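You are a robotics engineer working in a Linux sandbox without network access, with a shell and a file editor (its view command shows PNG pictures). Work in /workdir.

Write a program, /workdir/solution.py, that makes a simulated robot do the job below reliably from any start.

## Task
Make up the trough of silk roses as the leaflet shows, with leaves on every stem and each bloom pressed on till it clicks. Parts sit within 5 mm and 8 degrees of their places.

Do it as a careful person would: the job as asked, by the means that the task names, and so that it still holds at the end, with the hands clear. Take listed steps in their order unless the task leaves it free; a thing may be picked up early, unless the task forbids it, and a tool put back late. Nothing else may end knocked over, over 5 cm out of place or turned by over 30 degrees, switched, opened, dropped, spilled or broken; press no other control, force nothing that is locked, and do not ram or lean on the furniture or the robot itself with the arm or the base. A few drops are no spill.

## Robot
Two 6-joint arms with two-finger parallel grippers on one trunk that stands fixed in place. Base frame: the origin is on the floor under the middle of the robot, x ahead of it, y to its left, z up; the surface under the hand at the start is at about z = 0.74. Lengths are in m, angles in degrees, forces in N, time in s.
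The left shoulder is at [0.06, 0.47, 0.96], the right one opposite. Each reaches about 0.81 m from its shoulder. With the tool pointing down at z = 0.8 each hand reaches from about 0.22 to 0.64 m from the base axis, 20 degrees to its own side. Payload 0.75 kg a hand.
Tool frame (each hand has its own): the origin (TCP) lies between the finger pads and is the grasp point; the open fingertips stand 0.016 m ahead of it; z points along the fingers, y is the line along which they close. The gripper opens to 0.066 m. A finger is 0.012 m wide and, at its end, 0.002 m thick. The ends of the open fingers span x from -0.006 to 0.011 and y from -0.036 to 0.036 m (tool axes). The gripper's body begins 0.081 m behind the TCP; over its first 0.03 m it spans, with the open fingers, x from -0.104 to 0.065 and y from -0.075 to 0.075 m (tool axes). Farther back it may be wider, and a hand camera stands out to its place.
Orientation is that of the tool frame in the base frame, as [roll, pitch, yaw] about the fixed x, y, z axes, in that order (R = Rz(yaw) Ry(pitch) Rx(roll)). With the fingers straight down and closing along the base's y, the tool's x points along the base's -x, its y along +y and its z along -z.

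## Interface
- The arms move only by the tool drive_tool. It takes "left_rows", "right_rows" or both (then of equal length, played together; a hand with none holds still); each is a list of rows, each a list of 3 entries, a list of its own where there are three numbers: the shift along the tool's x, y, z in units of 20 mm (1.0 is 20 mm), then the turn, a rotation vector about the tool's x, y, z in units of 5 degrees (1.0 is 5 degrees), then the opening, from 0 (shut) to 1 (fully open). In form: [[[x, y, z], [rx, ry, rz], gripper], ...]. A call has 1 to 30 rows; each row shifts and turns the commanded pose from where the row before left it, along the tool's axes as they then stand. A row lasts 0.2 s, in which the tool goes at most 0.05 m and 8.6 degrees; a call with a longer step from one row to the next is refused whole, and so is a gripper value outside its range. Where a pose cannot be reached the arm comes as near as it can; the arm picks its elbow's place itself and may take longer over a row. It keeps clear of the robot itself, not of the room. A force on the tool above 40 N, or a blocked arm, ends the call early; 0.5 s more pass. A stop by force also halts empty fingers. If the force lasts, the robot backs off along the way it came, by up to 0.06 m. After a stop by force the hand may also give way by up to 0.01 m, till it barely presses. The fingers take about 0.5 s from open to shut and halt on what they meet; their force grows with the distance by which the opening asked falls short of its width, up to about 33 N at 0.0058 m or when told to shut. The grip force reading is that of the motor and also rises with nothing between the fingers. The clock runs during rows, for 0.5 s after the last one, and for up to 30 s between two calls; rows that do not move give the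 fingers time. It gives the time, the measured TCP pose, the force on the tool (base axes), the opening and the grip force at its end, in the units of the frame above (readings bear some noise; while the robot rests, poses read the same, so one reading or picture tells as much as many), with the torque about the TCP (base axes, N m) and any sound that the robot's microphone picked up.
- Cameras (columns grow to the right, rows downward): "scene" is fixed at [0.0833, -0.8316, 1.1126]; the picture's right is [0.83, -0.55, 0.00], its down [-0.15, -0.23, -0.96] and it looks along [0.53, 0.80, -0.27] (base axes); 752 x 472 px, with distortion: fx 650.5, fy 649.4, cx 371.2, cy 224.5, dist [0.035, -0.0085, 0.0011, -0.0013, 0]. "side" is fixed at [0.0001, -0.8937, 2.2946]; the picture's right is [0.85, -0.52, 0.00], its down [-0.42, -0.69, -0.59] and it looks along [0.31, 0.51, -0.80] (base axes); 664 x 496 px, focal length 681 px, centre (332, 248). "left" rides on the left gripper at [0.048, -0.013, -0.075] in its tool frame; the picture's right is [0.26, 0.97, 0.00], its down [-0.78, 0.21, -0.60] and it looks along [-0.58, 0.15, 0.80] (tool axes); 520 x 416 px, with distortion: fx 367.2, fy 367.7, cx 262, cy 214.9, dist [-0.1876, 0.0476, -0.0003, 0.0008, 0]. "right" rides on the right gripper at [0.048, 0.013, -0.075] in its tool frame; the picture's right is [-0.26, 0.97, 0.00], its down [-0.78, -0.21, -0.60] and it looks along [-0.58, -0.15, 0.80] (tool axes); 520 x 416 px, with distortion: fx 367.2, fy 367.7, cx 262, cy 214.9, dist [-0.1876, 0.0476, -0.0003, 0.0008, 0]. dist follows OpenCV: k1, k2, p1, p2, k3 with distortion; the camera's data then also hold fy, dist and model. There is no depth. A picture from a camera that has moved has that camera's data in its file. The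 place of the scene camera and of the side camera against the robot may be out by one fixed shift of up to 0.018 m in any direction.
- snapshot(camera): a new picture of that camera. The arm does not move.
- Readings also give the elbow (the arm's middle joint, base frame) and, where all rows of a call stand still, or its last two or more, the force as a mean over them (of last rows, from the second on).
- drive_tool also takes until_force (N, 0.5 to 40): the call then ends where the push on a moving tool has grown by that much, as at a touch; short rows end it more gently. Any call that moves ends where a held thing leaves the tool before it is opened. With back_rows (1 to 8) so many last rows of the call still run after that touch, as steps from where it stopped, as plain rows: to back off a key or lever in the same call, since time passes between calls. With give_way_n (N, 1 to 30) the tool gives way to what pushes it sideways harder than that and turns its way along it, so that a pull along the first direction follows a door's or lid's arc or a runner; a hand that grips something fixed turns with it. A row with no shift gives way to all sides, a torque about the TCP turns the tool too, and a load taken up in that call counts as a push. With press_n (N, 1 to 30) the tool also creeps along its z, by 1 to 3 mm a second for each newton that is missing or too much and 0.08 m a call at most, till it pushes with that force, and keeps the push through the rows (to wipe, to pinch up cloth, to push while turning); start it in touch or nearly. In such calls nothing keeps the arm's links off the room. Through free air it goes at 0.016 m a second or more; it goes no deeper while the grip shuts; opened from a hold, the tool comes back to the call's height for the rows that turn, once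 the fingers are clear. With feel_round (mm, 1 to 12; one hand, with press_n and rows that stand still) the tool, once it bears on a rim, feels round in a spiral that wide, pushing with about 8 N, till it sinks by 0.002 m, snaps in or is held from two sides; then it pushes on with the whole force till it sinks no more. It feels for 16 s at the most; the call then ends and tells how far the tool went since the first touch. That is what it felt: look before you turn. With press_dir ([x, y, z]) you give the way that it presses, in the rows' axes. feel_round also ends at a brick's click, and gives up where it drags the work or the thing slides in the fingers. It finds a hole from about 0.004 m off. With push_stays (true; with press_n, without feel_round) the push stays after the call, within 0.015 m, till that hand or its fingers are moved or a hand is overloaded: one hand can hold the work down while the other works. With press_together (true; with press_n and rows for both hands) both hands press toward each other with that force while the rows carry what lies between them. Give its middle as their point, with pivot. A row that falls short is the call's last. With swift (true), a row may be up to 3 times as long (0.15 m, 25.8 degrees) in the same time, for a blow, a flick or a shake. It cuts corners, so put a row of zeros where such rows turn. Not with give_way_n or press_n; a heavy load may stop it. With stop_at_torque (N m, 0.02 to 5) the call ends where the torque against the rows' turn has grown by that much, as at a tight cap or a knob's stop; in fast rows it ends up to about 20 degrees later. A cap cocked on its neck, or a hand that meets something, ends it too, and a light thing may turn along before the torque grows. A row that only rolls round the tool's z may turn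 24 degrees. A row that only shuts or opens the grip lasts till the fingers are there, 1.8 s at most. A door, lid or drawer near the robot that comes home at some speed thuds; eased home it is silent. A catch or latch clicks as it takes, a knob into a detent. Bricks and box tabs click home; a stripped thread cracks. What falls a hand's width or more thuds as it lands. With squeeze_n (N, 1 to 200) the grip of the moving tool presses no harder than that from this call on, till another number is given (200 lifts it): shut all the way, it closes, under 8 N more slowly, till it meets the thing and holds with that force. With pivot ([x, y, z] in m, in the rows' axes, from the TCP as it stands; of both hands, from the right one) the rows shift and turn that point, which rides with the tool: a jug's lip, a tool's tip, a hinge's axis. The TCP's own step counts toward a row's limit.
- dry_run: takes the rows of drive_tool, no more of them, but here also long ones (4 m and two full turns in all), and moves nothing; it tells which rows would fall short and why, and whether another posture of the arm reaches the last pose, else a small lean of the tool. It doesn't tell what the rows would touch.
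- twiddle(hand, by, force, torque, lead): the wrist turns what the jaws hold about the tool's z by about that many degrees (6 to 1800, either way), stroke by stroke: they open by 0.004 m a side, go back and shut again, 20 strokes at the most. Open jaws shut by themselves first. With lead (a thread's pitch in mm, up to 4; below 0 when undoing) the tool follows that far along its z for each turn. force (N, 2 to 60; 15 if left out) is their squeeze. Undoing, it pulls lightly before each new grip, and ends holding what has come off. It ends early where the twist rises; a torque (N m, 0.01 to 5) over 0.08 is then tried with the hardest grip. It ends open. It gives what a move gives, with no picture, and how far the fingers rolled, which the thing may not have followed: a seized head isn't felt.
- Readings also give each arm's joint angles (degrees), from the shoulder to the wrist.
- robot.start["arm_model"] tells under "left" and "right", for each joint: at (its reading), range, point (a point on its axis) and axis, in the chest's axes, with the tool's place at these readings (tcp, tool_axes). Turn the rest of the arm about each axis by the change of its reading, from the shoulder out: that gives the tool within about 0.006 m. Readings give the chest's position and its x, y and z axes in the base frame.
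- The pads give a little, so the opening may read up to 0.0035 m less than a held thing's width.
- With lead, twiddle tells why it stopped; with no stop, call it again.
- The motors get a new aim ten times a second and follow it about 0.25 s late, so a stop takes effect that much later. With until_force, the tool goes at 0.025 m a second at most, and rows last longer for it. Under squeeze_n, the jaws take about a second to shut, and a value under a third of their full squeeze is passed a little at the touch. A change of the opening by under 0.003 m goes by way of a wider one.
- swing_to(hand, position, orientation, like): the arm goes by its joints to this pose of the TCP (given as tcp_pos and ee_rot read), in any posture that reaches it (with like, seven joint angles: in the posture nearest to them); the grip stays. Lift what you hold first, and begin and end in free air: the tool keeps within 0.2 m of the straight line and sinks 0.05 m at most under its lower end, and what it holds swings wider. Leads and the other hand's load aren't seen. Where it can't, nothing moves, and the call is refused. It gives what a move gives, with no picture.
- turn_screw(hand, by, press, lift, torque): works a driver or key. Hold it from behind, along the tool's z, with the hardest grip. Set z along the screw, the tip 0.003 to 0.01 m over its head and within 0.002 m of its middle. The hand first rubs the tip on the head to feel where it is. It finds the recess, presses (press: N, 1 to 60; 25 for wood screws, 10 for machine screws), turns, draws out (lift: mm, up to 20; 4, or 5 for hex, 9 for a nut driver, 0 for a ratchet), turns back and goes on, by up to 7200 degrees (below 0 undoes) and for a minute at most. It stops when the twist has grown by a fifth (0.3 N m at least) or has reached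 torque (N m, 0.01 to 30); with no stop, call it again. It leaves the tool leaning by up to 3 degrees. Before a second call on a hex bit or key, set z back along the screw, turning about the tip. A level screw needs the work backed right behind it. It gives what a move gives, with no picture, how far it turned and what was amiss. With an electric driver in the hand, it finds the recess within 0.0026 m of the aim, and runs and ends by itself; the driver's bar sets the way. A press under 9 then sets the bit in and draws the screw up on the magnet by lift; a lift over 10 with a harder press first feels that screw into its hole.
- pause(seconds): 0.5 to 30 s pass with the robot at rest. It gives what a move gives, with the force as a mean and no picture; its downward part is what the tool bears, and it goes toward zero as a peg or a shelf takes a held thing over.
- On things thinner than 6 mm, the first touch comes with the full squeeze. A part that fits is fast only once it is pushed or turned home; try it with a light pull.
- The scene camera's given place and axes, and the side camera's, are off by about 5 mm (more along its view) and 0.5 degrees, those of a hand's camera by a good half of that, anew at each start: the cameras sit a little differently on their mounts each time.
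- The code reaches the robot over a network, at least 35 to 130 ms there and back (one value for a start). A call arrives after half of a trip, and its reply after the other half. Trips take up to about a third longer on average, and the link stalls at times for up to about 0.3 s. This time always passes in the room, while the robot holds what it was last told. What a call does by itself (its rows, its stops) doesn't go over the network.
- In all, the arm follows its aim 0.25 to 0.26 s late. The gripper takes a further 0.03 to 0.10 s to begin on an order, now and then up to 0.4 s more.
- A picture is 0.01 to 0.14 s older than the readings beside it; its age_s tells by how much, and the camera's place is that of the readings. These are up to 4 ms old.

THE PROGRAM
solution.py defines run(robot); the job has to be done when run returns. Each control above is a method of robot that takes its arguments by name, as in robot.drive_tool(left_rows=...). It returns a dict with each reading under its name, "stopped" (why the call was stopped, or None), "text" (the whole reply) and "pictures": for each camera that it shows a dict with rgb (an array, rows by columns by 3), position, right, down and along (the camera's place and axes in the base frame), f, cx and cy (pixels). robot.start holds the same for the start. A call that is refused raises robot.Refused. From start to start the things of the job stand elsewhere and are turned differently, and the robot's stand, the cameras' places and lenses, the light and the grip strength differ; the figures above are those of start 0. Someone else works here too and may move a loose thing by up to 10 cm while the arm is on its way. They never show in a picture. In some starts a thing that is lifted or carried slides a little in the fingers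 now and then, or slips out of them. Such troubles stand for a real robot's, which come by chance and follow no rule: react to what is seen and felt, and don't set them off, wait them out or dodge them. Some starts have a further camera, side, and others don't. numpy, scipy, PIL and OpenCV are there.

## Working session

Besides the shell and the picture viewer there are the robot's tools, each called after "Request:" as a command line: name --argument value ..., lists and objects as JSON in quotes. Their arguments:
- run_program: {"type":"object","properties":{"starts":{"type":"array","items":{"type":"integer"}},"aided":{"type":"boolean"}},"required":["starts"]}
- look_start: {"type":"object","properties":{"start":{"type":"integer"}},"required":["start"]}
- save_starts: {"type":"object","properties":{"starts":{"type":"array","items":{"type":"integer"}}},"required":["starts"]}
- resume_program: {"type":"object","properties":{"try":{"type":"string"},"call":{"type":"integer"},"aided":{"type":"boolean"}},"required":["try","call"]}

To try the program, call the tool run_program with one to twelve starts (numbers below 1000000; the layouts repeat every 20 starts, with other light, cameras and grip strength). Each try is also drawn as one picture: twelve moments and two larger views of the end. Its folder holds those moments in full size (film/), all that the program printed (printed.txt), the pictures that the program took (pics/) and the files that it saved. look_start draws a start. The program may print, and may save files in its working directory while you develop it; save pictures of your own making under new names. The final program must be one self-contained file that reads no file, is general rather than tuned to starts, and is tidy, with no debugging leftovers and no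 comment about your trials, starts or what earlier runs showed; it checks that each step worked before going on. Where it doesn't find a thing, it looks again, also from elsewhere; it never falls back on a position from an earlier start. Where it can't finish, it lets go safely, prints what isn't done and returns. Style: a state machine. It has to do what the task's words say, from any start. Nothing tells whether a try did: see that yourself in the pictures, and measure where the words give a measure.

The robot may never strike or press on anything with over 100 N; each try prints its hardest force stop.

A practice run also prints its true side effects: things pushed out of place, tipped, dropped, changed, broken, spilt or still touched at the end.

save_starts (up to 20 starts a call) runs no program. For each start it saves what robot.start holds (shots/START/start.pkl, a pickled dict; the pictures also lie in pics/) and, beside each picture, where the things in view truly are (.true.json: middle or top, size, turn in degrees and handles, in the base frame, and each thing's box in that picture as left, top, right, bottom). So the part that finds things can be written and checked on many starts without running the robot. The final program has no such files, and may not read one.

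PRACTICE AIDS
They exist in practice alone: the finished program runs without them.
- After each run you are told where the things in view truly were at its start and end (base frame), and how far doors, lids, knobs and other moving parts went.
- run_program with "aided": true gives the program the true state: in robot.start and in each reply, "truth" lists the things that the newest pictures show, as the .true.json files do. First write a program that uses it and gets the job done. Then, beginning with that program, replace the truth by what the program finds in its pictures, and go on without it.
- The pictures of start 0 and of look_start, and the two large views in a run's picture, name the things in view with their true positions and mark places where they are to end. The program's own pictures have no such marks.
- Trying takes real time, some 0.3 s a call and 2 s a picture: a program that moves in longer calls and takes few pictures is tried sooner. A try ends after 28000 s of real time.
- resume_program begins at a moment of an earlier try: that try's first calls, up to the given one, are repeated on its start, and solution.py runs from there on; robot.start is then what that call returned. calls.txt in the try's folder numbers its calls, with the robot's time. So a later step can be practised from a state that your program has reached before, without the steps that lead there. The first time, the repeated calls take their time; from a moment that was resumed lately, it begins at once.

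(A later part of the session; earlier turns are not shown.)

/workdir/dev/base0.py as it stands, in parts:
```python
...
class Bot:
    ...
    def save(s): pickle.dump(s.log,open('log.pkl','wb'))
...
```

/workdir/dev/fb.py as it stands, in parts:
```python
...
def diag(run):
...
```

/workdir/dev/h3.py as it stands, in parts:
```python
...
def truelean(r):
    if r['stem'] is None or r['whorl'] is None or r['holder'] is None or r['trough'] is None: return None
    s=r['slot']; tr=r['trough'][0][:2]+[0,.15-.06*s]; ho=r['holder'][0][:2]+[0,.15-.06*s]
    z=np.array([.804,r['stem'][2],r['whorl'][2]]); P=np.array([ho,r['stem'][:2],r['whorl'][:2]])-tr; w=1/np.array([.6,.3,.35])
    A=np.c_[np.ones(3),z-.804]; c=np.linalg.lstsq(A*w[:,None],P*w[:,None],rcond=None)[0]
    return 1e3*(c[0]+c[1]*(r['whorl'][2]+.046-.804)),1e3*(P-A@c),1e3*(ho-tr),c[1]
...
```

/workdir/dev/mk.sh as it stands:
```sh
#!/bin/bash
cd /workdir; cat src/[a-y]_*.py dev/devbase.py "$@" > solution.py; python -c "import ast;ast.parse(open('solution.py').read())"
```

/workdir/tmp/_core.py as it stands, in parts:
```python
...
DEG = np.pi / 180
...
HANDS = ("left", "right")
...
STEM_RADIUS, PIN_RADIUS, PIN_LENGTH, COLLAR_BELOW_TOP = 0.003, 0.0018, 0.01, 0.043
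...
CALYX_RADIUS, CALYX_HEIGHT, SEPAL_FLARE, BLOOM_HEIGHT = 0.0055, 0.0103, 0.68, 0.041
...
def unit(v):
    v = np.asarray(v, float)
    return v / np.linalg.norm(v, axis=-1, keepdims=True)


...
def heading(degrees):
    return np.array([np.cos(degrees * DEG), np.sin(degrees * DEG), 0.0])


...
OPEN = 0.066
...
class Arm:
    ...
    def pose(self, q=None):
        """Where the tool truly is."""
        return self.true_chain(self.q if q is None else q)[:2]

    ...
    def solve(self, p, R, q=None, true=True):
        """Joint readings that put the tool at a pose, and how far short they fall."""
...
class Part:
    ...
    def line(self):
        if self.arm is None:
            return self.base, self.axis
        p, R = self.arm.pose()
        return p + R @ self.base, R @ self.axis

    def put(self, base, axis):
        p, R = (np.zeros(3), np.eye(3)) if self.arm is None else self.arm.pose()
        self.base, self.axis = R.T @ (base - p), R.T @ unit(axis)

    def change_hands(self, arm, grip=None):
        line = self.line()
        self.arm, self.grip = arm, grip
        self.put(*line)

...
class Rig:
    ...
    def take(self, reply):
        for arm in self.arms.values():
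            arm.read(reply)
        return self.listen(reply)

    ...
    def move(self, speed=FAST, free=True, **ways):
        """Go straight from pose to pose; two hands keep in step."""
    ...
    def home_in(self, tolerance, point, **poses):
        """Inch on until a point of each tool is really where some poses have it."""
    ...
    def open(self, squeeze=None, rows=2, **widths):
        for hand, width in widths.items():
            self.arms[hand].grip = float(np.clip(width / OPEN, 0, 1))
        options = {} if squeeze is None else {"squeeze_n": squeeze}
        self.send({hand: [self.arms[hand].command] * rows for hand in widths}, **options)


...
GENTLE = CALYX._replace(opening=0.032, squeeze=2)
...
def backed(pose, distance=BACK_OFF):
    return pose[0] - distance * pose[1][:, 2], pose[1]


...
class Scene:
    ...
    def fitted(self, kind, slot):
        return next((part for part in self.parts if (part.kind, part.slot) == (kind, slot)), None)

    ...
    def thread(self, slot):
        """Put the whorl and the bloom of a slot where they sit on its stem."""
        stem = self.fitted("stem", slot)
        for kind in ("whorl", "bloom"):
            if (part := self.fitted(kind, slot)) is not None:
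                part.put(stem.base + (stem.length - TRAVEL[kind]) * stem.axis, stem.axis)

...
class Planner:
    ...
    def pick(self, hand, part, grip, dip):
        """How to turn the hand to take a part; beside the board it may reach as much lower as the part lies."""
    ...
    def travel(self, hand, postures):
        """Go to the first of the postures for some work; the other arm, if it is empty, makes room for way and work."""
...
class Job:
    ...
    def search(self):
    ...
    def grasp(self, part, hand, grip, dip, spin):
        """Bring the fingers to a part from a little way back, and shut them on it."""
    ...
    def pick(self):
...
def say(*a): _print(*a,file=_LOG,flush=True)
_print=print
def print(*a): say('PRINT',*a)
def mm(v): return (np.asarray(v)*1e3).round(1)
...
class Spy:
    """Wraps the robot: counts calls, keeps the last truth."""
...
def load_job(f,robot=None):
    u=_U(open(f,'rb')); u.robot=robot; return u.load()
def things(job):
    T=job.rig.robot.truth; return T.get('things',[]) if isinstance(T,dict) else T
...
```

```bash
cd /workdir/dev; cat > h4.py <<'E'
from h3 import *
G=[r for r in D if truelean(r)]
UP=np.array([0,0,1.])
def est(r,sh=.0015,roll=.002,foot=.001,scale=3,cal=1,usehole=0,shw=0):
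    hole=r['Strough'][r['slot']]*(1-usehole)+usehole*r['Sholes'][r['slot']]; base=hole-.04*UP; nv=len(r['seen']); A=[];b=[]
    for k,some in enumerate(r['seen']):
        for j,rod in enumerate(some):
            for h,p,way,err in rod:
                err=err*(cal if j==2 else 1)
                row=np.zeros(4+2*nv); row[:2]=way[:2]; row[2:4]=way[:2]*(h-.02); row[4+2*k]=1; row[5+2*k]=h-.1
                A.append(row/err); b.append((p-base-h*UP)@way/err)
    if not A: return np.zeros(2)
    A=np.array(A);b=np.array(b); prior=np.diag(np.r_[foot,foot,.025,.025,[sh,roll]*nv]**-2.); x=np.zeros(A.shape[1])
    for s in (100,6,scale,scale):
        w=1/(1+((b-A@x)/s)**2); x=np.linalg.solve((A.T*w)@A+prior,(A.T*w)@b)
    return 1e3*((base-r['Strough'][r['slot']])[:2]+x[:2]+x[2:4]*(r['length']-.01+.0205-.02))
T=np.array([truelean(r)[0] for r in G])
def ev(**k):
    e=np.array([est(r,**k) for r in G])-T; print(k,'mean',e.mean(0),'sd',e.std(0),'pct',np.percentile(np.linalg.norm(e,axis=1),[50,90,99]),'rms %.2f'%np.sqrt((e**2).sum(1).mean())); return e
if __name__=='__main__':
    ev(sh=1e-6,roll=1e-6,foot=.0015)
    for sh in (.0005,.001,.002):
        for roll in (1e-6,.002,.005):
            for foot in (.0005,.001): ev(sh=sh,roll=roll,foot=foot)
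E
python h4.py
```

```text
{'sh': 1e-06, 'roll': 1e-06, 'foot': 0.0015} mean [ 0.45 -0.14] sd [1.41 0.8 ] pct [1.29 2.4  3.33] rms 1.69
{'sh': 0.0005, 'roll': 1e-06, 'foot': 0.0005} mean [ 0.49 -0.16] sd [1.42 0.8 ] pct [1.31 2.49 3.63] rms 1.71
{'sh': 0.0005, 'roll': 1e-06, 'foot': 0.001} mean [ 0.48 -0.15] sd [1.41 0.8 ] pct [1.27 2.48 3.56] rms 1.69
{'sh': 0.0005, 'roll': 0.002, 'foot': 0.0005} mean [ 0.49 -0.16] sd [1.42 0.8 ] pct [1.3  2.5  3.62] rms 1.71
{'sh': 0.0005, 'roll': 0.002, 'foot': 0.001} mean [ 0.48 -0.15] sd [1.41 0.8 ] pct [1.28 2.48 3.56] rms 1.70
{'sh': 0.0005, 'roll': 0.005, 'foot': 0.0005} mean [ 0.49 -0.14] sd [1.42 0.8 ] pct [1.3  2.48 3.59] rms 1.71
{'sh': 0.0005, 'roll': 0.005, 'foot': 0.001} mean [ 0.49 -0.14] sd [1.42 0.8 ] pct [1.28 2.48 3.55] rms 1.71
{'sh': 0.001, 'roll': 1e-06, 'foot': 0.0005} mean [ 0.54 -0.23] sd [1.49 0.86] pct [1.39 2.73 3.95] rms 1.81
{'sh': 0.001, 'roll': 1e-06, 'foot': 0.001} mean [ 0.53 -0.19] sd [1.44 0.83] pct [1.34 2.59 3.84] rms 1.76
{'sh': 0.001, 'roll': 0.002, 'foot': 0.0005} mean [ 0.55 -0.22] sd [1.48 0.85] pct [1.38 2.74 3.95] rms 1.81
{'sh': 0.001, 'roll': 0.002, 'foot': 0.001} mean [ 0.54 -0.19] sd [1.44 0.83] pct [1.34 2.59 3.84] rms 1.76
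{'sh': 0.001, 'roll': 0.005, 'foot': 0.0005} mean [ 0.55 -0.2 ] sd [1.47 0.85] pct [1.37 2.66 3.97] rms 1.80
{'sh': 0.001, 'roll': 0.005, 'foot': 0.001} mean [ 0.54 -0.18] sd [1.45 0.83] pct [1.34 2.61 3.86] rms 1.76
{'sh': 0.002, 'roll': 1e-06, 'foot': 0.0005} mean [ 0.59 -0.29] sd [1.57 1.  ] pct [1.59 2.98 4.41] rms 1.98
{'sh': 0.002, 'roll': 1e-06, 'foot': 0.001} mean [ 0.59 -0.26] sd [1.54 0.96] pct [1.54 2.92 4.33] rms 1.93
{'sh': 0.002, 'roll': 0.002, 'foot': 0.0005} mean [ 0.6  -0.28] sd [1.57 1.  ] pct [1.59 2.97 4.43] rms 1.98
{'sh': 0.002, 'roll': 0.002, 'foot': 0.001} mean [ 0.59 -0.26] sd [1.54 0.96] pct [1.55 2.93 4.36] rms 1.93
{'sh': 0.002, 'roll': 0.005, 'foot': 0.0005} mean [ 0.61 -0.27] sd [1.58 1.  ] pct [1.58 2.96 4.51] rms 1.98
{'sh': 0.002, 'roll': 0.005, 'foot': 0.001} mean [ 0.6  -0.24] sd [1.56 0.96] pct [1.56 2.89 4.44] rms 1.94
```

```bash
cd /workdir/dev; cat > h5.py <<'E'
from h4 import *
R=[]
for r in G:
    lean,_,ho,sl=truelean(r); hb=r['length']-.01+.0205
    for k,some in enumerate(r['seen']):
        hand,p,Rm,q=r['cams'][k]; res=[]
        for rod in some:
            for h,pt,way,err in rod:
                true=r['Strough'][r['slot']]-.04*UP+h*UP+np.r_[lean/1e3+sl*(h-hb),0]
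                res.append((h,(pt-true)@way*1e3,way))
        if all(some):
            a=np.array([x[:2] for x in res]); way=res[0][2]
            R.append((r['st'],hand=='left',r['slot'],np.degrees(np.arctan2(*(r['base']-p)[1::-1])),np.degrees(np.arctan2(p[2]-r['base'][2]-r['length'],np.linalg.norm((r['base']-p)[:2]))),np.linalg.norm(r['base']+r['length']*UP-p),*a[:,1],*np.degrees(q),r['n']))
R=np.array(R); print(R.shape); np.save('/workdir/tmp/h5.npy',R)
print('sd by point',R[:,6:12].std(0),'mean',R[:,6:12].mean(0)); print(np.corrcoef(R[:,6:12].T))
for st in (118,127,134,131):
  print(st)
  for x in R[R[:,0]==st][np.lexsort(R[R[:,0]==st][:,[3,2,1]].T)][::2]: print('L' if x[1] else 'R',int(x[2]),x[3:5].round(),x[5].round(2),x[6:12].round(1),x[12:].round())
E
python h5.py
```

```text
(706, 19)
sd by point [0.58 0.66 0.77 0.84 0.85 0.9 ] mean [0.08 0.05 0.04 0.04 0.04 0.04]
[[1.   0.73 0.58 0.52 0.51 0.48]
 [0.73 1.   0.97 0.95 0.94 0.93]
 [0.58 0.97 1.   0.99 0.98 0.98]
 [0.52 0.95 0.99 1.   0.99 0.99]
 [0.51 0.94 0.98 0.99 1.   0.99]
 [0.48 0.93 0.98 0.99 0.99 1.  ]]
118
R 0 [39.  7.] 0.22 [0.8 0.4 0.2 0.2 0.1 0.1] [ 56.  42.  62. -25.  25.  26. 479.]
R 0 [46.  8.] 0.22 [0.4 0.5 0.6 0.6 0.7 0.7] [ 52.  42.  63.  -2.  22.  -3. 735.]
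R 0 [46.  9.] 0.22 [0.9 0.7 0.6 0.6 0.6 0.6] [ 52.  42.  63.  -2.  22.  -3. 752.]
R 1 [19.  7.] 0.18 [1.  1.1 1.2 1.3 1.3 1.4] [  59.   46.   50.  -42.   44.   51. 1097.]
R 1 [60.  8.] 0.26 [1.  0.9 1.1 1.2 1.2 1.2] [ 38.  26.  83.  44.  28. -61. 638.]
R 2 [15.  7.] 0.18 [0.7 0.9 1.2 1.3 1.3 1.4] [ 57.  34.  66. -45.  41.  55. 786.]
R 2 [73.  7.] 0.26 [0.4 0.9 1.1 1.2 0.9 0.9] [ 24.  26.  77.  50.  51. -80. 701.]
R 3 [4. 7.] 0.18 [ 0.3 -0.1 -0.3 -0.3 -0.4 -0.4] [ 57.  31.  72. -53.  48.  70. 790.]
R 3 [37.  8.] 0.2 [0.6 0.5 0.6 0.6 0.5 0.6] [ 42.  20.  87.  -2.  32.  -2. 827.]
R 3 [45.  7.] 0.2 [0.7 0.6 0.7 0.8 0.8 0.8] [ 37.  20.  87.  12.  33. -23. 790.]
R 4 [33.  7.] 0.2 [0.9 1.1 1.3 1.3 1.3 1.4] [ 38.  15. 100.  -4.  23.  -1. 922.]
R 4 [41.  7.] 0.2 [0.9 1.4 1.6 1.7 1.7 1.9] [  33.   16.   99.   16.   26.  -29. 1085.]
R 5 [-37.   7.] 0.18 [1.1 0.8 0.5 0.4 0.4 0.2] [  57.   47.   55.  -55.   80.   95. 1113.]
R 5 [-21.   8.] 0.18 [0.7 0.4 0.2 0.1 0.1 0.1] [ 56.  32.  81. -60.  60.  95. 943.]
R 5 [12.  8.] 0.2 [0.8 0.6 0.6 0.5 0.4 0.4] [  43.   15.  107.  -41.   26.   54. 1113.]
R 5 [44.  8.] 0.2 [0.8 0.7 0.8 0.8 0.8 0.8] [  24.   15.  107.   38.   25.  -60. 1089.]
L 0 [-11.   9.] 0.2 [ 0.4  0.2  0.1 -0.  -0.  -0.1] [ 41.  13. 110. -40.  25.  58. 735.]
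L 0 [6. 9.] 0.18 [1.  1.  1.1 1.1 1.1 1.1] [  49.   20.  101.  -67.   40.   97. 1093.]
L 1 [-39.   9.] 0.2 [ 0.2  0.  -0.1 -0.3 -0.3 -0.3] [ 31.  13. 102.  19.  25. -26. 987.]
L 1 [-39.   9.] 0.2 [-0.   0.2  0.2  0.1  0.3  0.2] [  31.   13.  102.   19.   25.  -27. 1097.]
L 1 [-39.   9.] 0.2 [0.2 0.2 0.2 0.2 0.1 0.2] [  31.   13.  102.   19.   25.  -27. 1021.]
L 2 [-52.   9.] 0.2 [-0.1 -0.7 -1.  -1.1 -1.1 -1.2] [  31.   19.   87.   26.   38.  -40. 1101.]
L 2 [-44.   9.] 0.2 [ 0.4 -0.2 -0.4 -0.5 -0.5 -0.6] [  35.   17.   90.   14.   33.  -21. 1025.]
L 3 [-47.   8.] 0.22 [-0.  -0.4 -0.6 -0.7 -0.6 -0.7] [  39.   18.   91.   28.   21.  -34. 1029.]
L 3 [-39.   9.] 0.2 [ 0.3 -0.5 -0.8 -0.8 -0.8 -0.8] [ 44.  25.  78.  -1.  36.   1. 899.]
L 3 [-39.   9.] 0.2 [0.6 0.4 0.2 0.2 0.3 0.3] [ 44.  25.  79.  -0.  35.   1. 881.]
L 3 [-39.   9.] 0.2 [-0.4  0.3  0.4  0.5  0.6  0.7] [ 44.  25.  79.  -0.  35.   1. 844.]
L 3 [-38.   8.] 0.2 [ 1.   0.1 -0.3 -0.3 -0.2 -0.3] [  44.   25.   78.    0.   35.    0. 1047.]
L 4 [-11.   9.] 0.22 [ 0.4  0.1 -0.1 -0.2 -0.3 -0.2] [ 63.  40.  60. -49.  50.  70. 666.]
L 5 [-29.   9.] 0.18 [ 0.7  0.4 -0.  -0.1 -0.1 -0.3] [  57.   51.   46.  -30.   36.   40. 1089.]
127
R 0 [40.  7.] 0.22 [0.7 1.1 1.5 1.7 1.7 1.9] [ 55.  43.  61. -23.  27.  26. 491.]
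R 1 [53.  8.] 0.26 [0.4 0.5 0.8 0.8 0.9 0.9] [ 42.  23.  88.  31.  22. -41. 563.]
R 2 [9. 7.] 0.18 [0.2 0.1 0.  0.  0.  0. ] [ 59.  41.  55. -46.  54.  62. 820.]
R 3 [-3.  7.] 0.18 [ 0.4  0.2  0.  -0.  -0.  -0.1] [ 58.  37.  61. -51.  60.  74. 824.]
R 3 [46.  7.] 0.2 [ 0.8  0.2  0.1 -0.  -0.  -0. ] [ 37.  21.  85.  13.  36. -22. 824.]
R 4 [2. 6.] 0.18 [ 0.5  0.  -0.2 -0.3 -0.3 -0.3] [ 53.  26.  86. -59.  44.  82. 768.]
R 4 [42.  7.] 0.2 [0.5 0.4 0.4 0.4 0.3 0.3] [ 32.  16.  98.  16.  28. -27. 768.]
R 5 [-12.   7.] 0.18 [0.2 0.7 1.1 1.4 1.3 1.4] [ 53.  28.  89. -63.  51.  95. 808.]
R 5 [13.  7.] 0.2 [0.4 0.8 1.2 1.3 1.4 1.4] [ 42.  15. 106. -38.  27.  53. 832.]
L 0 [-50.   8.] 0.17 [-0.4 -1.1 -1.4 -1.7 -1.7 -2. ] [  17.   17.  107. -108.  -31.   84.  663.]
L 0 [5. 7.] 0.18 [0.4 0.5 0.7 0.8 0.9 0.9] [ 50.  20. 102. -69.  40.  98. 663.]
L 1 [-40.   7.] 0.2 [ 0.  -1.  -1.3 -1.5 -1.5 -1.7] [ 31.  13. 103.  19.  25. -28. 816.]
L 1 [-8.  8.] 0.18 [0.5 0.4 0.5 0.5 0.5 0.6] [ 50.  19.  97. -63.  33.  82. 697.]
L 2 [-52.   8.] 0.2 [-0.6 -1.4 -1.5 -1.6 -1.6 -1.6] [ 32.  19.  88.  25.  37. -40. 820.]
L 2 [-44.   8.] 0.2 [-0.4 -0.9 -1.1 -1.1 -1.2 -1.3] [ 36.  17.  91.  13.  33. -22. 760.]
L 3 [-40.   8.] 0.2 [-0.2 -1.3 -1.6 -1.6 -1.7 -1.8] [ 44.  25.  79.  -1.  36.  -0. 764.]
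L 4 [-51.  14.] 0.24 [-0.4 -1.4 -1.8 -2.1 -1.9 -2.2] [ 44.  25.  79.  -1.  36.  -0. 786.]
L 5 [-23.   9.] 0.21 [-0.4 -0.9 -0.9 -1.  -0.9 -1.1] [ 62.  46.  55. -46.  41.  61. 521.]
134
R 0 [31.  9.] 0.22 [0.3 0.4 0.5 0.6 0.6 0.6] [ 59.  46.  55. -36.  35.  43. 527.]
R 1 [44.  9.] 0.23 [1.2 1.5 1.6 1.7 1.8 1.9] [ 48.  30.  78.  -2.  21.  -2. 724.]
R 2 [8. 8.] 0.18 [ 0.3  0.  -0.  -0.1 -0.  -0.1] [  59.   40.   56.  -48.   53.   63. 1104.]
R 2 [39.  9.] 0.21 [-0.   0.6  0.8  0.9  0.9  1. ] [  46.   28.   73.   -2.   39.   -1. 1041.]
R 3 [-4.  9.] 0.19 [0.4 0.3 0.3 0.3 0.3 0.3] [  59.   37.   61.  -52.   60.   74. 1108.]
R 3 [45.  9.] 0.21 [0.8 0.9 0.9 0.9 1.  1. ] [  37.   21.   85.   12.   36.  -22. 1108.]
R 4 [1. 9.] 0.19 [ 0.1 -0.4 -0.6 -0.7 -0.7 -0.7] [  54.   25.   86.  -60.   45.   82. 1112.]
R 4 [33.  9.] 0.21 [ 0.7  0.3  0.1  0.   0.1 -0. ] [ 37.  15.  99.  -2.  25.  -1. 935.]
R 4 [41.  9.] 0.2 [0.5 0.9 0.9 1.  1.  1. ] [ 33.  16.  98.  16.  28. -27. 896.]
R 4 [41.  9.] 0.21 [0.3 0.4 0.5 0.6 0.6 0.6] [ 33.  16.  98.  16.  28. -27. 915.]
R 5 [13.  9.] 0.2 [-0.3  0.5  1.   1.2  1.2  1.4] [  43.   15.  106.  -40.   27.   54. 1116.]
R 5 [91.  9.] 0.18 [1.2 1.2 0.4 0.3 0.9 0.6] [ 10.  47.  54.  51.  82. -99. 555.]
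L 0 [-44.   8.] 0.2 [ 0.1 -0.7 -1.2 -1.4 -1.4 -1.6] [ 21.  14. 108.  39.  27. -59. 980.]
L 0 [6. 7.] 0.18 [ 0.  -0.   0.1  0.1  0.1  0.1] [  49.   21.  100.  -68.   42.   96. 1096.]
L 0 [21.  8.] 0.18 [0.8 0.9 1.1 1.2 1.2 1.3] [ 53.  31.  83. -60.  61.  99. 997.]
L 1 [-40.   7.] 0.2 [-0.6 -0.9 -0.9 -0.9 -1.1 -1.1] [  31.   14.  101.   18.   27.  -28. 1100.]
L 1 [-40.   7.] 0.2 [-0.   0.   0.  -0.1  0.   0.1] [ 31.  14. 102.  18.  27. -28. 803.]
L 1 [-40.   7.] 0.19 [-0.9 -1.4 -1.4 -1.4 -1.5 -1.6] [ 31.  15. 100.  17.  28. -27. 842.]
L 1 [-39.   8.] 0.19 [-0.3 -0.5 -0.6 -0.6 -0.7 -0.7] [ 31.  15. 100.  18.  28. -28. 745.]
L 1 [-39.   8.] 0.2 [-0.7 -0.7 -0.6 -0.7 -0.6 -0.7] [ 31.  15. 100.  17.  28. -27. 824.]
L 1 [9. 8.] 0.18 [0.6 0.8 0.9 0.9 0.9 1. ] [  55.   29.   81.  -58.   55.   87. 1001.]
L 2 [-45.   7.] 0.2 [-0.  -0.9 -1.  -1.1 -1.1 -1.2] [  35.   18.   89.   14.   35.  -23. 1024.]
L 2 [-37.   7.] 0.2 [0.6 0.5 0.5 0.5 0.5 0.5] [  39.   17.   90.   -1.   33.   -1. 1059.]
L 2 [-37.   8.] 0.2 [-0.4 -0.4 -0.4 -0.3 -0.4 -0.3] [ 40.  18.  89.  -1.  34.  -1. 869.]
L 3 [-40.   8.] 0.2 [-0.2 -0.9 -0.9 -1.  -1.  -1. ] [ 43.  26.  77.  -1.  38.  -1. 892.]
L 3 [-39.   8.] 0.2 [0.  0.1 0.  0.  0.1 0. ] [ 44.  25.  78.  -1.  38.  -1. 706.]
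L 4 [-19.   7.] 0.18 [ 0.2 -0.1 -0.3 -0.4 -0.5 -0.5] [ 57.  42.  57. -42.  43.  55. 896.]
L 5 [-39.   7.] 0.22 [-0.3 -1.  -1.4 -1.5 -1.6 -1.7] [ 54.  39.  68. -26.  25.  29. 939.]
L 5 [-39.   8.] 0.22 [-0.5 -1.  -1.3 -1.3 -1.4 -1.4] [ 54.  39.  68. -26.  25.  29. 957.]
L 5 [-39.   8.] 0.22 [-0.7 -0.9 -1.  -0.9 -1.  -1. ] [  54.   39.   68.  -25.   24.   29. 1116.]
L 5 [-23.   8.] 0.22 [-0.4 -0.1  0.   0.1  0.2  0.1] [ 61.  46.  55. -45.  43.  58. 555.]
131
R 0 [39.  8.] 0.22 [0.9 0.8 0.6 0.6 0.6 0.6] [ 55.  41.  64. -25.  25.  29. 503.]
R 1 [20.  7.] 0.18 [0.7 1.5 1.7 1.9 1.9 2. ] [ 59.  46.  51. -42.  44.  53. 951.]
R 2 [8. 7.] 0.18 [0.7 1.1 1.3 1.4 1.4 1.5] [ 59.  40.  56. -47.  53.  64. 955.]
R 2 [17.  7.] 0.18 [0.3 0.6 0.8 0.9 0.9 1. ] [ 56.  34.  66. -45.  42.  58. 744.]
R 3 [-3.  7.] 0.18 [ 0.  -0.  -0.1 -0.1 -0.1 -0.1] [ 59.  37.  61. -52.  60.  75. 959.]
R 3 [38.  7.] 0.2 [0.7 1.1 1.2 1.2 1.1 1.3] [ 41.  20.  86.  -1.  34.  -1. 959.]
R 4 [1. 8.] 0.18 [0.2 0.3 0.3 0.3 0.3 0.3] [ 54.  25.  87. -59.  44.  83. 963.]
R 4 [40.  7.] 0.2 [0.3 0.7 1.1 1.2 1.1 1.2] [ 33.  16.  98.  16.  27. -25. 849.]
R 4 [41.  8.] 0.2 [0.3 0.6 0.9 1.  1.  1.1] [ 33.  16.  98.  17.  27. -26. 830.]
R 4 [42.  8.] 0.2 [0.4 1.3 1.6 1.8 1.8 1.9] [ 33.  15.  99.  17.  27. -27. 794.]
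R 5 [13.  8.] 0.2 [0.2 0.7 0.9 1.1 1.1 1.2] [ 43.  15. 107. -40.  27.  56. 967.]
R 5 [93.  7.] 0.18 [0.6 2.1 1.8 2.4 2.3 2.4] [  9.  47.  54.  52.  81. -98. 531.]
L 0 [-51.   9.] 0.18 [-0.2  0.5  1.1  1.5  1.5  1.7] [ 16.  17. 106.  70.  33. -91. 900.]
L 0 [-3.  7.] 0.18 [0.1 0.3 0.4 0.5 0.5 0.6] [ 45.  18. 106. -70.  32.  94. 900.]
L 0 [29.  7.] 0.18 [-0.3 -0.6 -0.7 -0.7 -0.7 -0.8] [ 54.  38.  71. -55.  71. 100. 711.]
L 1 [-40.   8.] 0.2 [-0.3 -0.2 -0.2 -0.1 -0.1 -0.3] [ 30.  15. 100.  20.  28. -26. 715.]
L 1 [8. 8.] 0.18 [-0.6 -0.8 -1.1 -1.2 -1.2 -1.2] [ 54.  29.  81. -56.  55.  88. 715.]
L 2 [-45.   9.] 0.22 [0.2 1.  1.4 1.6 1.6 1.7] [ 33.  11. 100.  33.  22. -39. 955.]
L 2 [-44.   8.] 0.2 [-0.8  0.9  1.2  1.4  1.5  1.7] [ 35.  19.  87.  15.  36. -20. 744.]
L 3 [-56.   8.] 0.22 [-0.  -0.1 -0.3 -0.3 -0.3  0. ] [ 33.  21.  86.  43.  32. -54. 711.]
L 3 [-39.   8.] 0.2 [-0.1 -0.1 -0.2 -0.1 -0.2 -0.2] [ 43.  26.  77.   1.  38.   1. 769.]
L 4 [-35.   7.] 0.18 [-0.   0.4  0.5  0.6  0.5  0.8] [ 50.  36.  68. -20.  27.  27. 939.]
L 4 [-12.   9.] 0.22 [-0.2 -0.2 -0.  -0.4 -0.4 -0. ] [ 62.  41.  58. -47.  53.  69. 600.]
L 5 [-39.   9.] 0.22 [-0.2 -0.2 -0.6 -0.6 -0.9 -0.7] [ 53.  38.  68. -22.  25.  30. 873.]
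L 5 [-39.   9.] 0.22 [-0.  -0.2 -0.1 -0.2 -0.2 -0.3] [ 53.  38.  68. -22.  25.  30. 887.]
L 5 [-38.   8.] 0.22 [ 0.1  0.2  0.2  0.1  0.4 -0. ] [ 53.  39.  67. -23.  25.  30. 943.]
L 5 [-23.   9.] 0.22 [-0.4 -0.1 -0.1 -0.1 -0.1 -0. ] [ 61.  46.  55. -42.  44.  59. 531.]
```

```bash
cd /workdir/dev; cat > h6.py <<'E'
from h3 import *
import re
rows=[];drift=[]
for st in sorted({r['st'] for r in D}):
    g=[r for r in D if r['st']==st]; last={}
    touched=[]
    for r in g:
        L=truelean(r)[0]; s=r['slot']
        if s in last:
            p=last[s]
            if p['next']=='straighten':
                bias=np.array(re.search(r'bias \[(.*?)\]',r['line']).group(1).split(),float)
                rows.append((st,s,*truelean(p)[0],*L,*bias,*(truelean(r)[2]),*(truelean(p)[2]),r['n']))
            else:
                between=[q['slot'] for q in g if p['n']<q['n']<r['n'] and q['prev']=='release']
                drift.append((st,s,len(between),any(abs(b-s)==1 for b in between),*truelean(p)[0],*(L-truelean(p)[0]),p['prev']=='release' and False,r['n']))
        last[s]=r
    print(st,'final true',*[truelean(last[s])[0].round(1) for s in range(6)],'max %.1f'%max(np.linalg.norm(truelean(last[s])[0]) for s in range(6)),'touches',sum(r['next']=='straighten' for r in g))
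R=np.array(rows); Dr=np.array(drift); np.save('/workdir/tmp/h6.npy',R)
print('after straighten: n',len(R),'mean',R[:,4:6].mean(0),'sd',R[:,4:6].std(0),np.percentile(np.linalg.norm(R[:,4:6],axis=1),[10,25,50,75,90]))
for s in range(6):
    x=R[R[:,1]==s]; print(s,len(x),'before',x[:,2:4].mean(0),'after',x[:,4:6].mean(0),x[:,4:6].std(0),np.percentile(np.linalg.norm(x[:,4:6],axis=1),[25,50,75]))
for k in (0,1):
    A=np.c_[np.ones(len(R)),R[:,2+k],R[:,6+k],R[:,8+k]]; c=np.linalg.lstsq(A,R[:,4+k],rcond=None)[0]; print('fit const,before,bias,holder',c,(R[:,4+k]-A@c).std())
d=np.linalg.norm(Dr[:,6:8],axis=1)
for name,m in (('none',Dr[:,2]==0),('far',(Dr[:,2]>0)&(Dr[:,3]==0)),('neigh',Dr[:,3]==1)): print(name,m.sum(),np.percentile(d[m],[50,75,90,100]),(d[m]>2).mean())
E
python h6.py
```

```text
118 final true [ 0.6 -0.6] [-2.5 -1.8] [-3.6  2.4] [ 1.6 -3. ] [-1.  -0.5] [ 0.6 -0.5] max 4.3 touches 18
119 final true [-0.5  1.6] [3.8 2.8] [2.2 4. ] [ 1.  -1.2] [ 3.8 -1.3] [-0.6  3.1] max 4.7 touches 39
121 final true [1.6 0.6] [-1.5 -3.8] [1.4 1.6] [-5.2  3. ] [4.1 1.8] [3.1 2.1] max 6.0 touches 35
124 final true [-0.9  3.1] [ 0.5 -1.5] [0.4 1.2] [-1.  -1.4] [-1. -0.] [-5.7  1.6] max 5.9 touches 19
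127 final true [-3.1 -2.1] [-1.5 -0.3] [-4.   2.4] [-2.8 -1.6] [ 0.  -1.8] [1.5 4.1] max 4.7 touches 7
128 final true [2.1 1.6] [ 1.8 -1.3] [-2.4 -2.6] [ 0.4 -1.2] [-5.1 -1.3] [-0.9  1.6] max 5.3 touches 7
129 final true [2.1 3.5] [ 0.5 -2.3] [ 4.2 -2. ] [-2.4  0.6] [ 1.8 -0.8] [ 2.1 -2.7] max 4.7 touches 11
131 final true [4.7 1.6] [-4.1  2.8] [1.2 2.6] [-1.4 -1.4] [-0.2  2.8] [0.  3.1] max 4.9 touches 11
132 final true [0.5 2.6] [0.5 0.8] [ 1.6 -1.6] [2.8 1. ] [-1.  -0.5] [ 0.5 -2.1] max 3.0 touches 10
134 final true [0. 1.] [-4.3 -0.5] [-1.4 -1.6] [-2.8 -1.6] [ 0.  -1.8] [-6.3  2.5] max 6.7 touches 19
135 final true [-2.5  1. ] [0.5 2.3] [-2.4 -1.8] [-3.6 -1.8] [ 0.5 -0.5] [-1.   2.5] max 4.0 touches 17
137 final true [ 2.7 -2.7] [ 2.3 -0.9] [ 4.6 -0.8] [-0.6  0.6] [0.8 0.5] [ 1.2 -2.7] max 4.7 touches 6
after straighten: n 199 mean [-1.6  -0.38] sd [3.25 3.04] [1.78 2.98 4.33 5.7  6.76]
0 11 before [-0.53 -0.24] after [-1.34  0.18] [2.15 1.71] [1.39 2.87 3.73]
1 43 before [-2.61 -2.4 ] after [-2.1  -1.44] [2.88 2.33] [3.03 4.12 5.45]
2 44 before [-0.43  1.74] after [-0.31  1.41] [3.64 3.1 ] [3.81 5.11 5.66]
3 60 before [-2.85 -2.28] after [-3.03 -1.63] [2.98 3.33] [4.21 5.67 6.59]
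4 23 before [-0.13 -0.37] after [ 0.61 -0.22] [2.29 1.87] [1.89 2.62 3.39]
5 18 before [-2.37  1.08] after [-1.84  1.38] [2.72 1.93] [2.66 3.28 4.9 ]
fit const,before,bias,holder [-0.88  0.37 -0.24  0.04] 2.86831048568739
fit const,before,bias,holder [-0.24  0.07 -0.43 -0.  ] 3.01062440912913
none 33 [0. 0. 0. 0.] 0.0
far 35 [0.   0.91 2.21 4.25] 0.11428571428571428
neigh 148 [1.   1.72 5.23 8.22] 0.24324324324324326
```

```bash
cd /workdir/dev; cat > h7.py <<'E'
from h3 import *
import cv2
im=np.full((900,1350,3),255,np.uint8)
def P(k,v): return int(225+450*(k%3)+v[0]*80),int(225+450*(k//3)-v[1]*80)
for k in range(6):
    for r in (1,2): cv2.circle(im,P(k,(0,0)),80*r,(200,200,200),1)
seen=set()
for st in sorted({r['st'] for r in D}):
    last={}
    for r in [r for r in D if r['st']==st]:
        s=r['slot']; t=np.degrees(r['axis'][:2]*.5+.5*truelean(r)[3]); k=min(s,5-s)
        if r['prev']=='release': cv2.circle(im,P(k,t),3,(0,0,255) if s in last else (255,0,0),-1)
        elif s in last and np.linalg.norm(t-last[s])>.6: cv2.arrowedLine(im,P(3+k,last[s]),P(3+k,t),(0,120,0),1,cv2.LINE_AA,tipLength=.08)
        last[s]=t
cv2.imwrite('/workdir/tmp/a.png',im)
E
python h7.py; grep -n "bloom\|straighten\|let_go" /workdir/runs/027_start149/log.txt | cut -c1-150 | sed -n 1,75p
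```

```text
10:99 release->let_go t=182 cpu 0.0 w 0.0048 hold [ 0.6  0.1 -0.6] dip 22.0 
11:100 let_go->verify t=186 cpu 0.1 
19:139 release->let_go t=257 cpu 0.0 w 0.0045 hold [ 0.3 -0.4 -0. ] dip 22.1 
20:141 let_go->verify t=261 cpu 0.1 
27:168 release->let_go t=316 cpu 0.0 w 0.0048 hold [-0.1 -0.1 -1.7] dip 21.3 
28:171 let_go->verify t=320 cpu 0.1 
36:212 release->let_go t=399 cpu 0.0 w 0.0039 hold [ 0.  -0.2 -0.2] dip 22.0 
37:213 let_go->verify t=403 cpu 0.1 
44:240 release->let_go t=452 cpu 0.0 w 0.0048 hold [ 0.2 -0.1 -0.8] dip 22.5 
45:241 let_go->verify t=456 cpu 0.1 
52:265 release->let_go t=506 cpu 0.0 w 0.0045 hold [ 0.   0.  -0.7] dip 24.2 
53:267 let_go->verify t=510 cpu 0.1 
60:289 release->let_go t=554 cpu 0.0 w 0.0123 hold [0.5 0.  0.2] dip 41.9 
61:293 let_go->verify t=558 cpu 0.1 
68:319 release->let_go t=607 cpu 0.0 w 0.0115 hold [-0.3  0.   0.3] dip 42.0 
69:321 let_go->verify t=611 cpu 0.1 
76:346 release->let_go t=661 cpu 0.0 w 0.0115 hold [ 0.4  0.  -0.2] dip 41.9 
77:350 let_go->verify t=665 cpu 0.1 
84:375 release->let_go t=711 cpu 0.0 w 0.012 hold [0.4 0.  0.4] dip 41.8 
85:377 let_go->verify t=715 cpu 0.1 
92:404 release->let_go t=766 cpu 0.0 w 0.0118 hold [ 0.1  0.  -0.2] dip 42.0 
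93:406 let_go->verify t=770 cpu 0.1 
100:431 release->let_go t=819 cpu 0.0 w 0.0115 hold [0.2 0.  0.1] dip 41.8 
101:435 let_go->verify t=823 cpu 0.1 
103:439 choose->pick t=823 cpu 1.4 ('bloom', 'cream', 0) cost 6.9 from [ 0.535 -0.312] right dip 50 spin 67 pass True q [   1.   28.  105.   56.   45.
110:467 release->let_go t=884 cpu 0.0 w 0.0104 hold [-0.8 -0.3 -0.9] dip -12.1 
111:469 let_go->verify t=890 cpu 0.1 
112:474 verify->choose t=890 cpu 0.0 bloom 0 views 2 top off [ 1.4  2.8 -0. ] foot [1.1 0.2] bias [0. 0.]  | 
113:474 choose->pick t=890 cpu 0.9 ('bloom', 'cream', 5) cost 2.8 from [ 0.62  -0.235] right dip 50 spin 86 pass False q [  8.  52.  59.  42.  67. -94
119:493 release->let_go t=935 cpu 0.0 w 0.0504 hold [-0.5 -1.5 -0.5] dip 49.8 
120:496 let_go->verify t=939 cpu 0.1 
121:500 verify->choose t=939 cpu 0.0 bloom 5 views 2 top off [-0.6  1.2 -0. ] foot [-0.2 -0.8] bias [0. 0.]  | 
122:500 choose->pick t=939 cpu 0.9 ('bloom', 'red', 1) cost 8.0 from [ 0.533 -0.388] right dip 50 spin 45 pass True q [  -5.   21.  118.   68.   32. -
129:531 release->let_go t=1007 cpu 0.0 w 0.0104 hold [-1.4 -0.3 -1.1] dip -12.2 
130:533 let_go->verify t=1012 cpu 0.1 
131:538 verify->choose t=1012 cpu 0.0 bloom 1 views 2 top off [ 1.2 -5.3 -0.1] foot [ 1.5 -2. ] bias [0. 0.]  | 
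132:538 choose->pick t=1012 cpu 0.7 ('bloom', 'red', 4) cost 1.3 from [ 0.619 -0.312] right dip 50 spin 72 pass False q [  1.  43.  76.  46.  57. -95.
138:556 release->let_go t=1058 cpu 0.0 w 0.0507 hold [1.2 1.7 0.6] dip 50.4 
139:559 let_go->verify t=1062 cpu 0.1 
140:563 verify->choose t=1062 cpu 0.0 bloom 4 views 2 top off [ 3.4 -3.6 -0.1] foot [0.6 0.1] bias [0. 0.]  | 
141:563 choose->pick t=1062 cpu 0.6 ('bloom', 'pink', 2) cost 9.5 from [ 0.619 -0.389] right dip 50 spin 36 pass True q [ -2.  30. 101.  57.  28. -84.
148:595 release->let_go t=1142 cpu 0.0 w 0.0101 hold [-2.2 -0.2 -1.4] dip -11.8 
149:598 let_go->verify t=1148 cpu 0.1 
150:603 verify->choose t=1148 cpu 0.0 bloom 2 views 2 top off [ 2.5  1.7 -0. ] foot [-0.   0.4] bias [0. 0.]  | 
151:603 choose->pick t=1148 cpu 0.5 ('bloom', 'pink', 3) cost 2.0 from [ 0.536 -0.235] right dip 35 spin 5 pass False q [ 39.  27. 121.  57. -32. -31.
157:626 release->let_go t=1202 cpu 0.0 w 0.0484 hold [ 0.9 -0.7 -0.6] dip 36.0 
158:630 let_go->verify t=1206 cpu 0.1 
159:634 verify->choose t=1206 cpu 0.0 bloom 3 views 2 top off [ 4.  -4.1 -0.1] foot [0.6 0.3] bias [0. 0.]  | 
161:634 verify->straighten t=1214 cpu 0.4 bloom 0 views 2 top off [-1.6  2.4 -0. ] foot [-0.6  1. ] bias [0. 0.]  | 
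162:638 straighten->let_go t=1232 cpu 0.4 w 0.0115 hold [-0.1  0.  -0.3] dip -11.9 
163:646 let_go->verify t=1239 cpu 0.1 
164:652 verify->straighten t=1239 cpu 0.0 bloom 0 views 2 top off [-3.4  2.6 -0.1] foot [-0.8  0.6] bias [0. 0.]  | 
165:652 straighten->let_go t=1250 cpu 0.2 w 0.0112 hold [-0.3  0.  -0.5] dip -12.1 
166:657 let_go->verify t=1256 cpu 0.1 
167:663 verify->choose t=1256 cpu 0.0 bloom 0 views 2 top off [-1.4 -1.7 -0. ] foot [-0.4 -0.2] bias [0. 0.]  | 
169:663 verify->straighten t=1270 cpu 0.8 bloom 1 views 2 top off [-0. -3. -0.] foot [-0.4  0.2] bias [0. 0.]  | 
170:669 straighten->let_go t=1291 cpu 0.6 w 0.0115 hold [ 0.6  0.  -0.4] dip -12.1 
171:676 let_go->verify t=1298 cpu 0.1 
172:682 verify->straighten t=1307 cpu 0.4 bloom 1 views 3 top off [-2.1 -2.1 -0. ] foot [0.1 0.1] bias [0. 0.]  | 
173:686 straighten->let_go t=1324 cpu 0.3 w 0.0115 hold [ 0.4  0.  -0. ] dip -11.9 
174:693 let_go->verify t=1331 cpu 0.1 
175:699 verify->straighten t=1340 cpu 0.4 bloom 1 views 3 top off [-2.8 -1.7 -0. ] foot [-0.2 -0.1] bias [0.7 0.7]  | 
176:703 straighten->let_go t=1357 cpu 0.4 w 0.0115 hold [-0.2  0.  -0.2] dip -12.1 
177:710 let_go->verify t=1364 cpu 0.1 
178:716 verify->straighten t=1372 cpu 0.4 bloom 1 views 3 top off [ 2.1 -2.4 -0. ] foot [ 0.4 -0.2] bias [1.5 1.2]  | 
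179:720 straighten->let_go t=1391 cpu 0.4 w 0.0115 hold [-0.4  0.   0.3] dip -12.0 
180:728 let_go->verify t=1398 cpu 0.1 
181:734 verify->straighten t=1406 cpu 0.4 bloom 1 views 3 top off [ 0.3 -3.1 -0. ] foot [ 0.1 -0.3] bias [0.8 1.5]  | 
182:738 straighten->let_go t=1426 cpu 0.4 w 0.0112 hold [0.  0.  0.1] dip -12.0 
183:746 let_go->verify t=1432 cpu 0.1 
184:752 verify->straighten t=1441 cpu 0.4 bloom 1 views 3 top off [-3.2 -2.4 -0.1] foot [-0.1  0.1] bias [0.7 1.5]  | 
185:756 straighten->let_go t=1459 cpu 0.4 w 0.0115 hold [1.1 0.  0.4] dip -12.2 
186:763 let_go->verify t=1465 cpu 0.1 
187:769 verify->choose t=1474 cpu 0.4 bloom 1 views 3 top off [-2.7 -1.9 -0. ] foot [-0.2 -0.1] bias [0. 0.]  | 
189:773 verify->straighten t=1480 cpu 0.4 bloom 2 views 2 top off [ 3.6  3.2 -0.1] foot [-0.   0.6] bias [0. 0.]  | 
```

View /workdir/tmp/a.png

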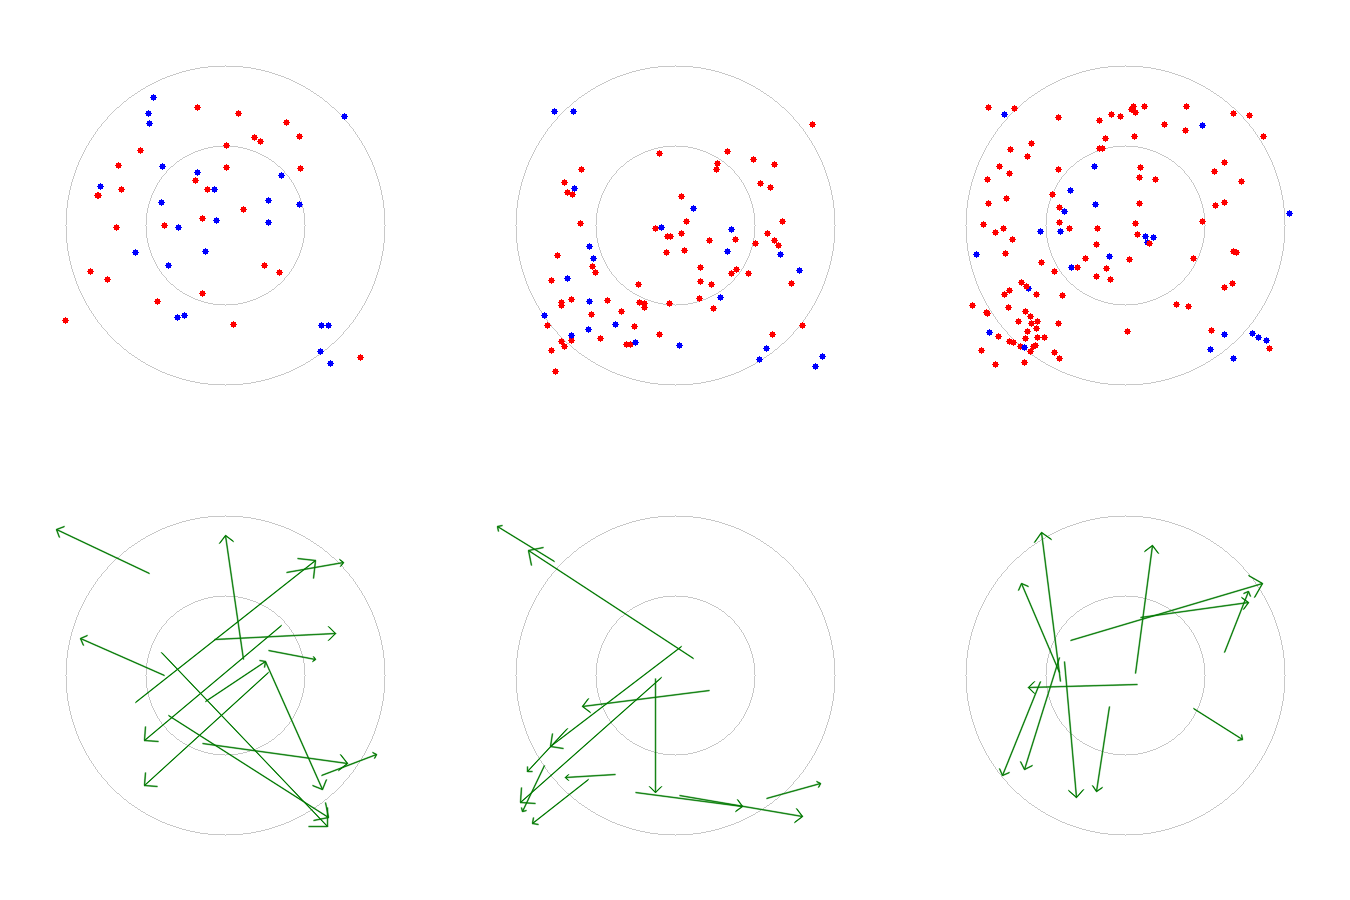

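```bash
cd /workdir/dev; ls ../runs/027_start149/s_06[0-4]*; grep -n "^63[0-9] " ../runs/027_start149/calls.txt; grep -n "END" ../runs/027_start14*/log.txt | cut -c1-90
cat > x11.py <<'E'

def tl(job):
    """true offsets (mm) of whorls from their holes in the holder, as tilt in degrees; and the holder"""
    job.rig.robot.snapshot(camera='scene'); T=things(job)
    H=[t for t in T if t['name'].endswith('holder')][0]; out=[]
    for s in range(6):
        hole=np.array(H['centre'][:2])+[0,.15-.06*s]; num=0;den=0
        for t in T:
            if t['name'].split()[-1] in('stem','whorl') and np.linalg.norm(t['centre'][:2]-hole)<.02:
                h=t['centre'][2]-.804; num=num+h*(t['centre'][:2]-hole); den+=h*h
        out.append(np.degrees(num/den) if den else np.full(2,np.nan))
    return np.array(out),mm(np.array(H['centre'][:2])-[.58,.01])
def trial(job,slot,side,p,sweep,cant,detail):
    rig,scene=job.rig,job.scene; dip=GENTLE.dips[0]; job.steps=[('bloom','x',slot)]; job.leaning=.003
    t0,h0=tl(job); stem=scene.fitted('stem',slot); bloom=scene.fitted('bloom',slot)
    ax=unit(np.r_[t0[slot]*DEG,1]); stem.put(scene.trough[slot]+np.r_[h0/1e3,0]-.02*UP-.02*ax,ax); scene.thread(slot)
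    foot=scene.trough[slot]+np.r_[h0/2e3,0]; H=stem.length-PIN_LENGTH; u=np.r_[side,0]
    choices={hand:job.planner.pick(hand,bloom,GENTLE,dip) for hand in HANDS}; hand=min(HANDS,key=lambda h:choices[h].cost)
    arm=rig.arms[hand]; arm.grip=GENTLE.opening/OPEN; job.planner.travel(hand,choices[hand].postures); job.spin=choices[hand].what
    aside=heading(job.spin+90); bloom.put(bloom.base+aside*((foot-bloom.base)@aside),unit(UP-cant*DEG*u))
    job.grasp(bloom,hand,GENTLE,dip,job.spin); seq=[]
    def go(deg,tol):
        place=np.r_[(foot+deg*DEG*H*u)[:2],bloom.line()[0][2]]; R=arm.pose()[1]
        rig.home_in(tol,bloom.base,**{hand:(place-R@bloom.base,R)})
        if detail: seq.append(f'{(tl(job)[0][slot]*side).round(1)}')
    if detail: seq.append(f'{(tl(job)[0][slot]*side).round(1)}')
    if sweep: go(p-sweep,.001)
    go(p,.0005)
    rig.open(rows=5,**{hand:2*CALYX_RADIUS+.002})
    if detail: seq.append(f'{(tl(job)[0][slot]*side).round(1)}')
    rig.open(**{hand:GENTLE.opening}); bloom.change_hands(None); job.part=None
    rig.move(.012,False,**{hand:[backed(arm.pose())]})
    t1,h1=tl(job); d=np.linalg.norm(t1-t0,axis=1); d[slot]=0
    say('TRIAL',slot,hand[0],round(job.spin),'side',side,'p',p,'sweep',sweep,'cant',cant,'before',(t0[slot]*side).round(1),*seq,'after',(t1[slot]*side).round(1),'others',[(k,round(float(d[k]),1)) for k in range(6) if d[k]>.6],'holder',h0,h1)
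def run(robot):
    try:
        spy=Spy(robot); job=load_job('/workdir/runs/027_start149/s_0634_choose.pkl',spy); spy.n=634; job.rig.take(robot.start)
        experiment(job)
    except Exception: say(traceback.format_exc()); _print('EXC',traceback.format_exc()[-100:])
def experiment(job):
    rng=np.random.default_rng(0); t=time.time()
    for slot in (2,3):
        for p,sweep,cant in [(0,0,0),(.55,1.5,0),(.55,1.5,2),(.55,0,3)]:
            for k in range(2):
                trial(job,slot,rng.choice([-1,1],2),p,sweep,cant,True)
    say('wall',time.time()-t)
E
./mk.sh dev/x11.py
```

```text
../runs/027_start149/s_0603_choose.pkl
../runs/027_start149/s_0603_pick.pkl
../runs/027_start149/s_0603_verify.pkl
../runs/027_start149/s_0612_approach.pkl
../runs/027_start149/s_0618_align.pkl
../runs/027_start149/s_0624_press.pkl
../runs/027_start149/s_0626_release.pkl
../runs/027_start149/s_0630_let_go.pkl
../runs/027_start149/s_0634_choose.pkl
../runs/027_start149/s_0634_verify.pkl
../runs/027_start149/s_0638_straighten.pkl
../runs/027_start149/s_0646_let_go.pkl
630:630 1201.5 s drive_tool
631:631 1203.6 s drive_tool
632:632 1206.3 s drive_tool
633:633 1206.4 s snapshot
634:634 1206.5 s snapshot
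635:635 1209.4 s drive_tool
636:636 1209.5 s snapshot
637:637 1213.9 s drive_tool
638:638 1214.0 s snapshot
639:639 1216.4 s drive_tool
../runs/027_start140/log.txt:252:END left 0 t 1926.6 wall 2167
../runs/027_start141/log.txt:214:END left 1 t 1604.4 wall 2068
../runs/027_start142/log.txt:243:END left 0 t 1658.7 wall 1994
../runs/027_start143/log.txt:216:END left 0 t 1628.1 wall 1910
../runs/027_start144/log.txt:282:END left 0 t 2131.9 wall 2324
../runs/027_start145/log.txt:245:END left 0 t 1886.1 wall 2132
../runs/027_start146/log.txt:235:END left 0 t 1767.1 wall 2071
../runs/027_start147/log.txt:277:END left 0 t 2021.0 wall 2221
../runs/027_start148/log.txt:246:END left 0 t 1845.1 wall 2099
../runs/027_start149/log.txt:279:END left 0 t 2162.2 wall 2299
```

```bash
cd /workdir; ls runs | tail -2; tail -12 solution.py
```

```text
033_start170
033_start171
def run(robot):
    try:
        spy=Spy(robot); job=load_job('/workdir/runs/027_start149/s_0634_choose.pkl',spy); spy.n=634; job.rig.take(robot.start)
        experiment(job)
    except Exception: say(traceback.format_exc()); _print('EXC',traceback.format_exc()[-100:])
def experiment(job):
    rng=np.random.default_rng(0); t=time.time()
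    for slot in (2,3):
        for p,sweep,cant in [(0,0,0),(.55,1.5,0),(.55,1.5,2),(.55,0,3)]:
            for k in range(2):
                trial(job,slot,rng.choice([-1,1],2),p,sweep,cant,True)
    say('wall',time.time()-t)
```

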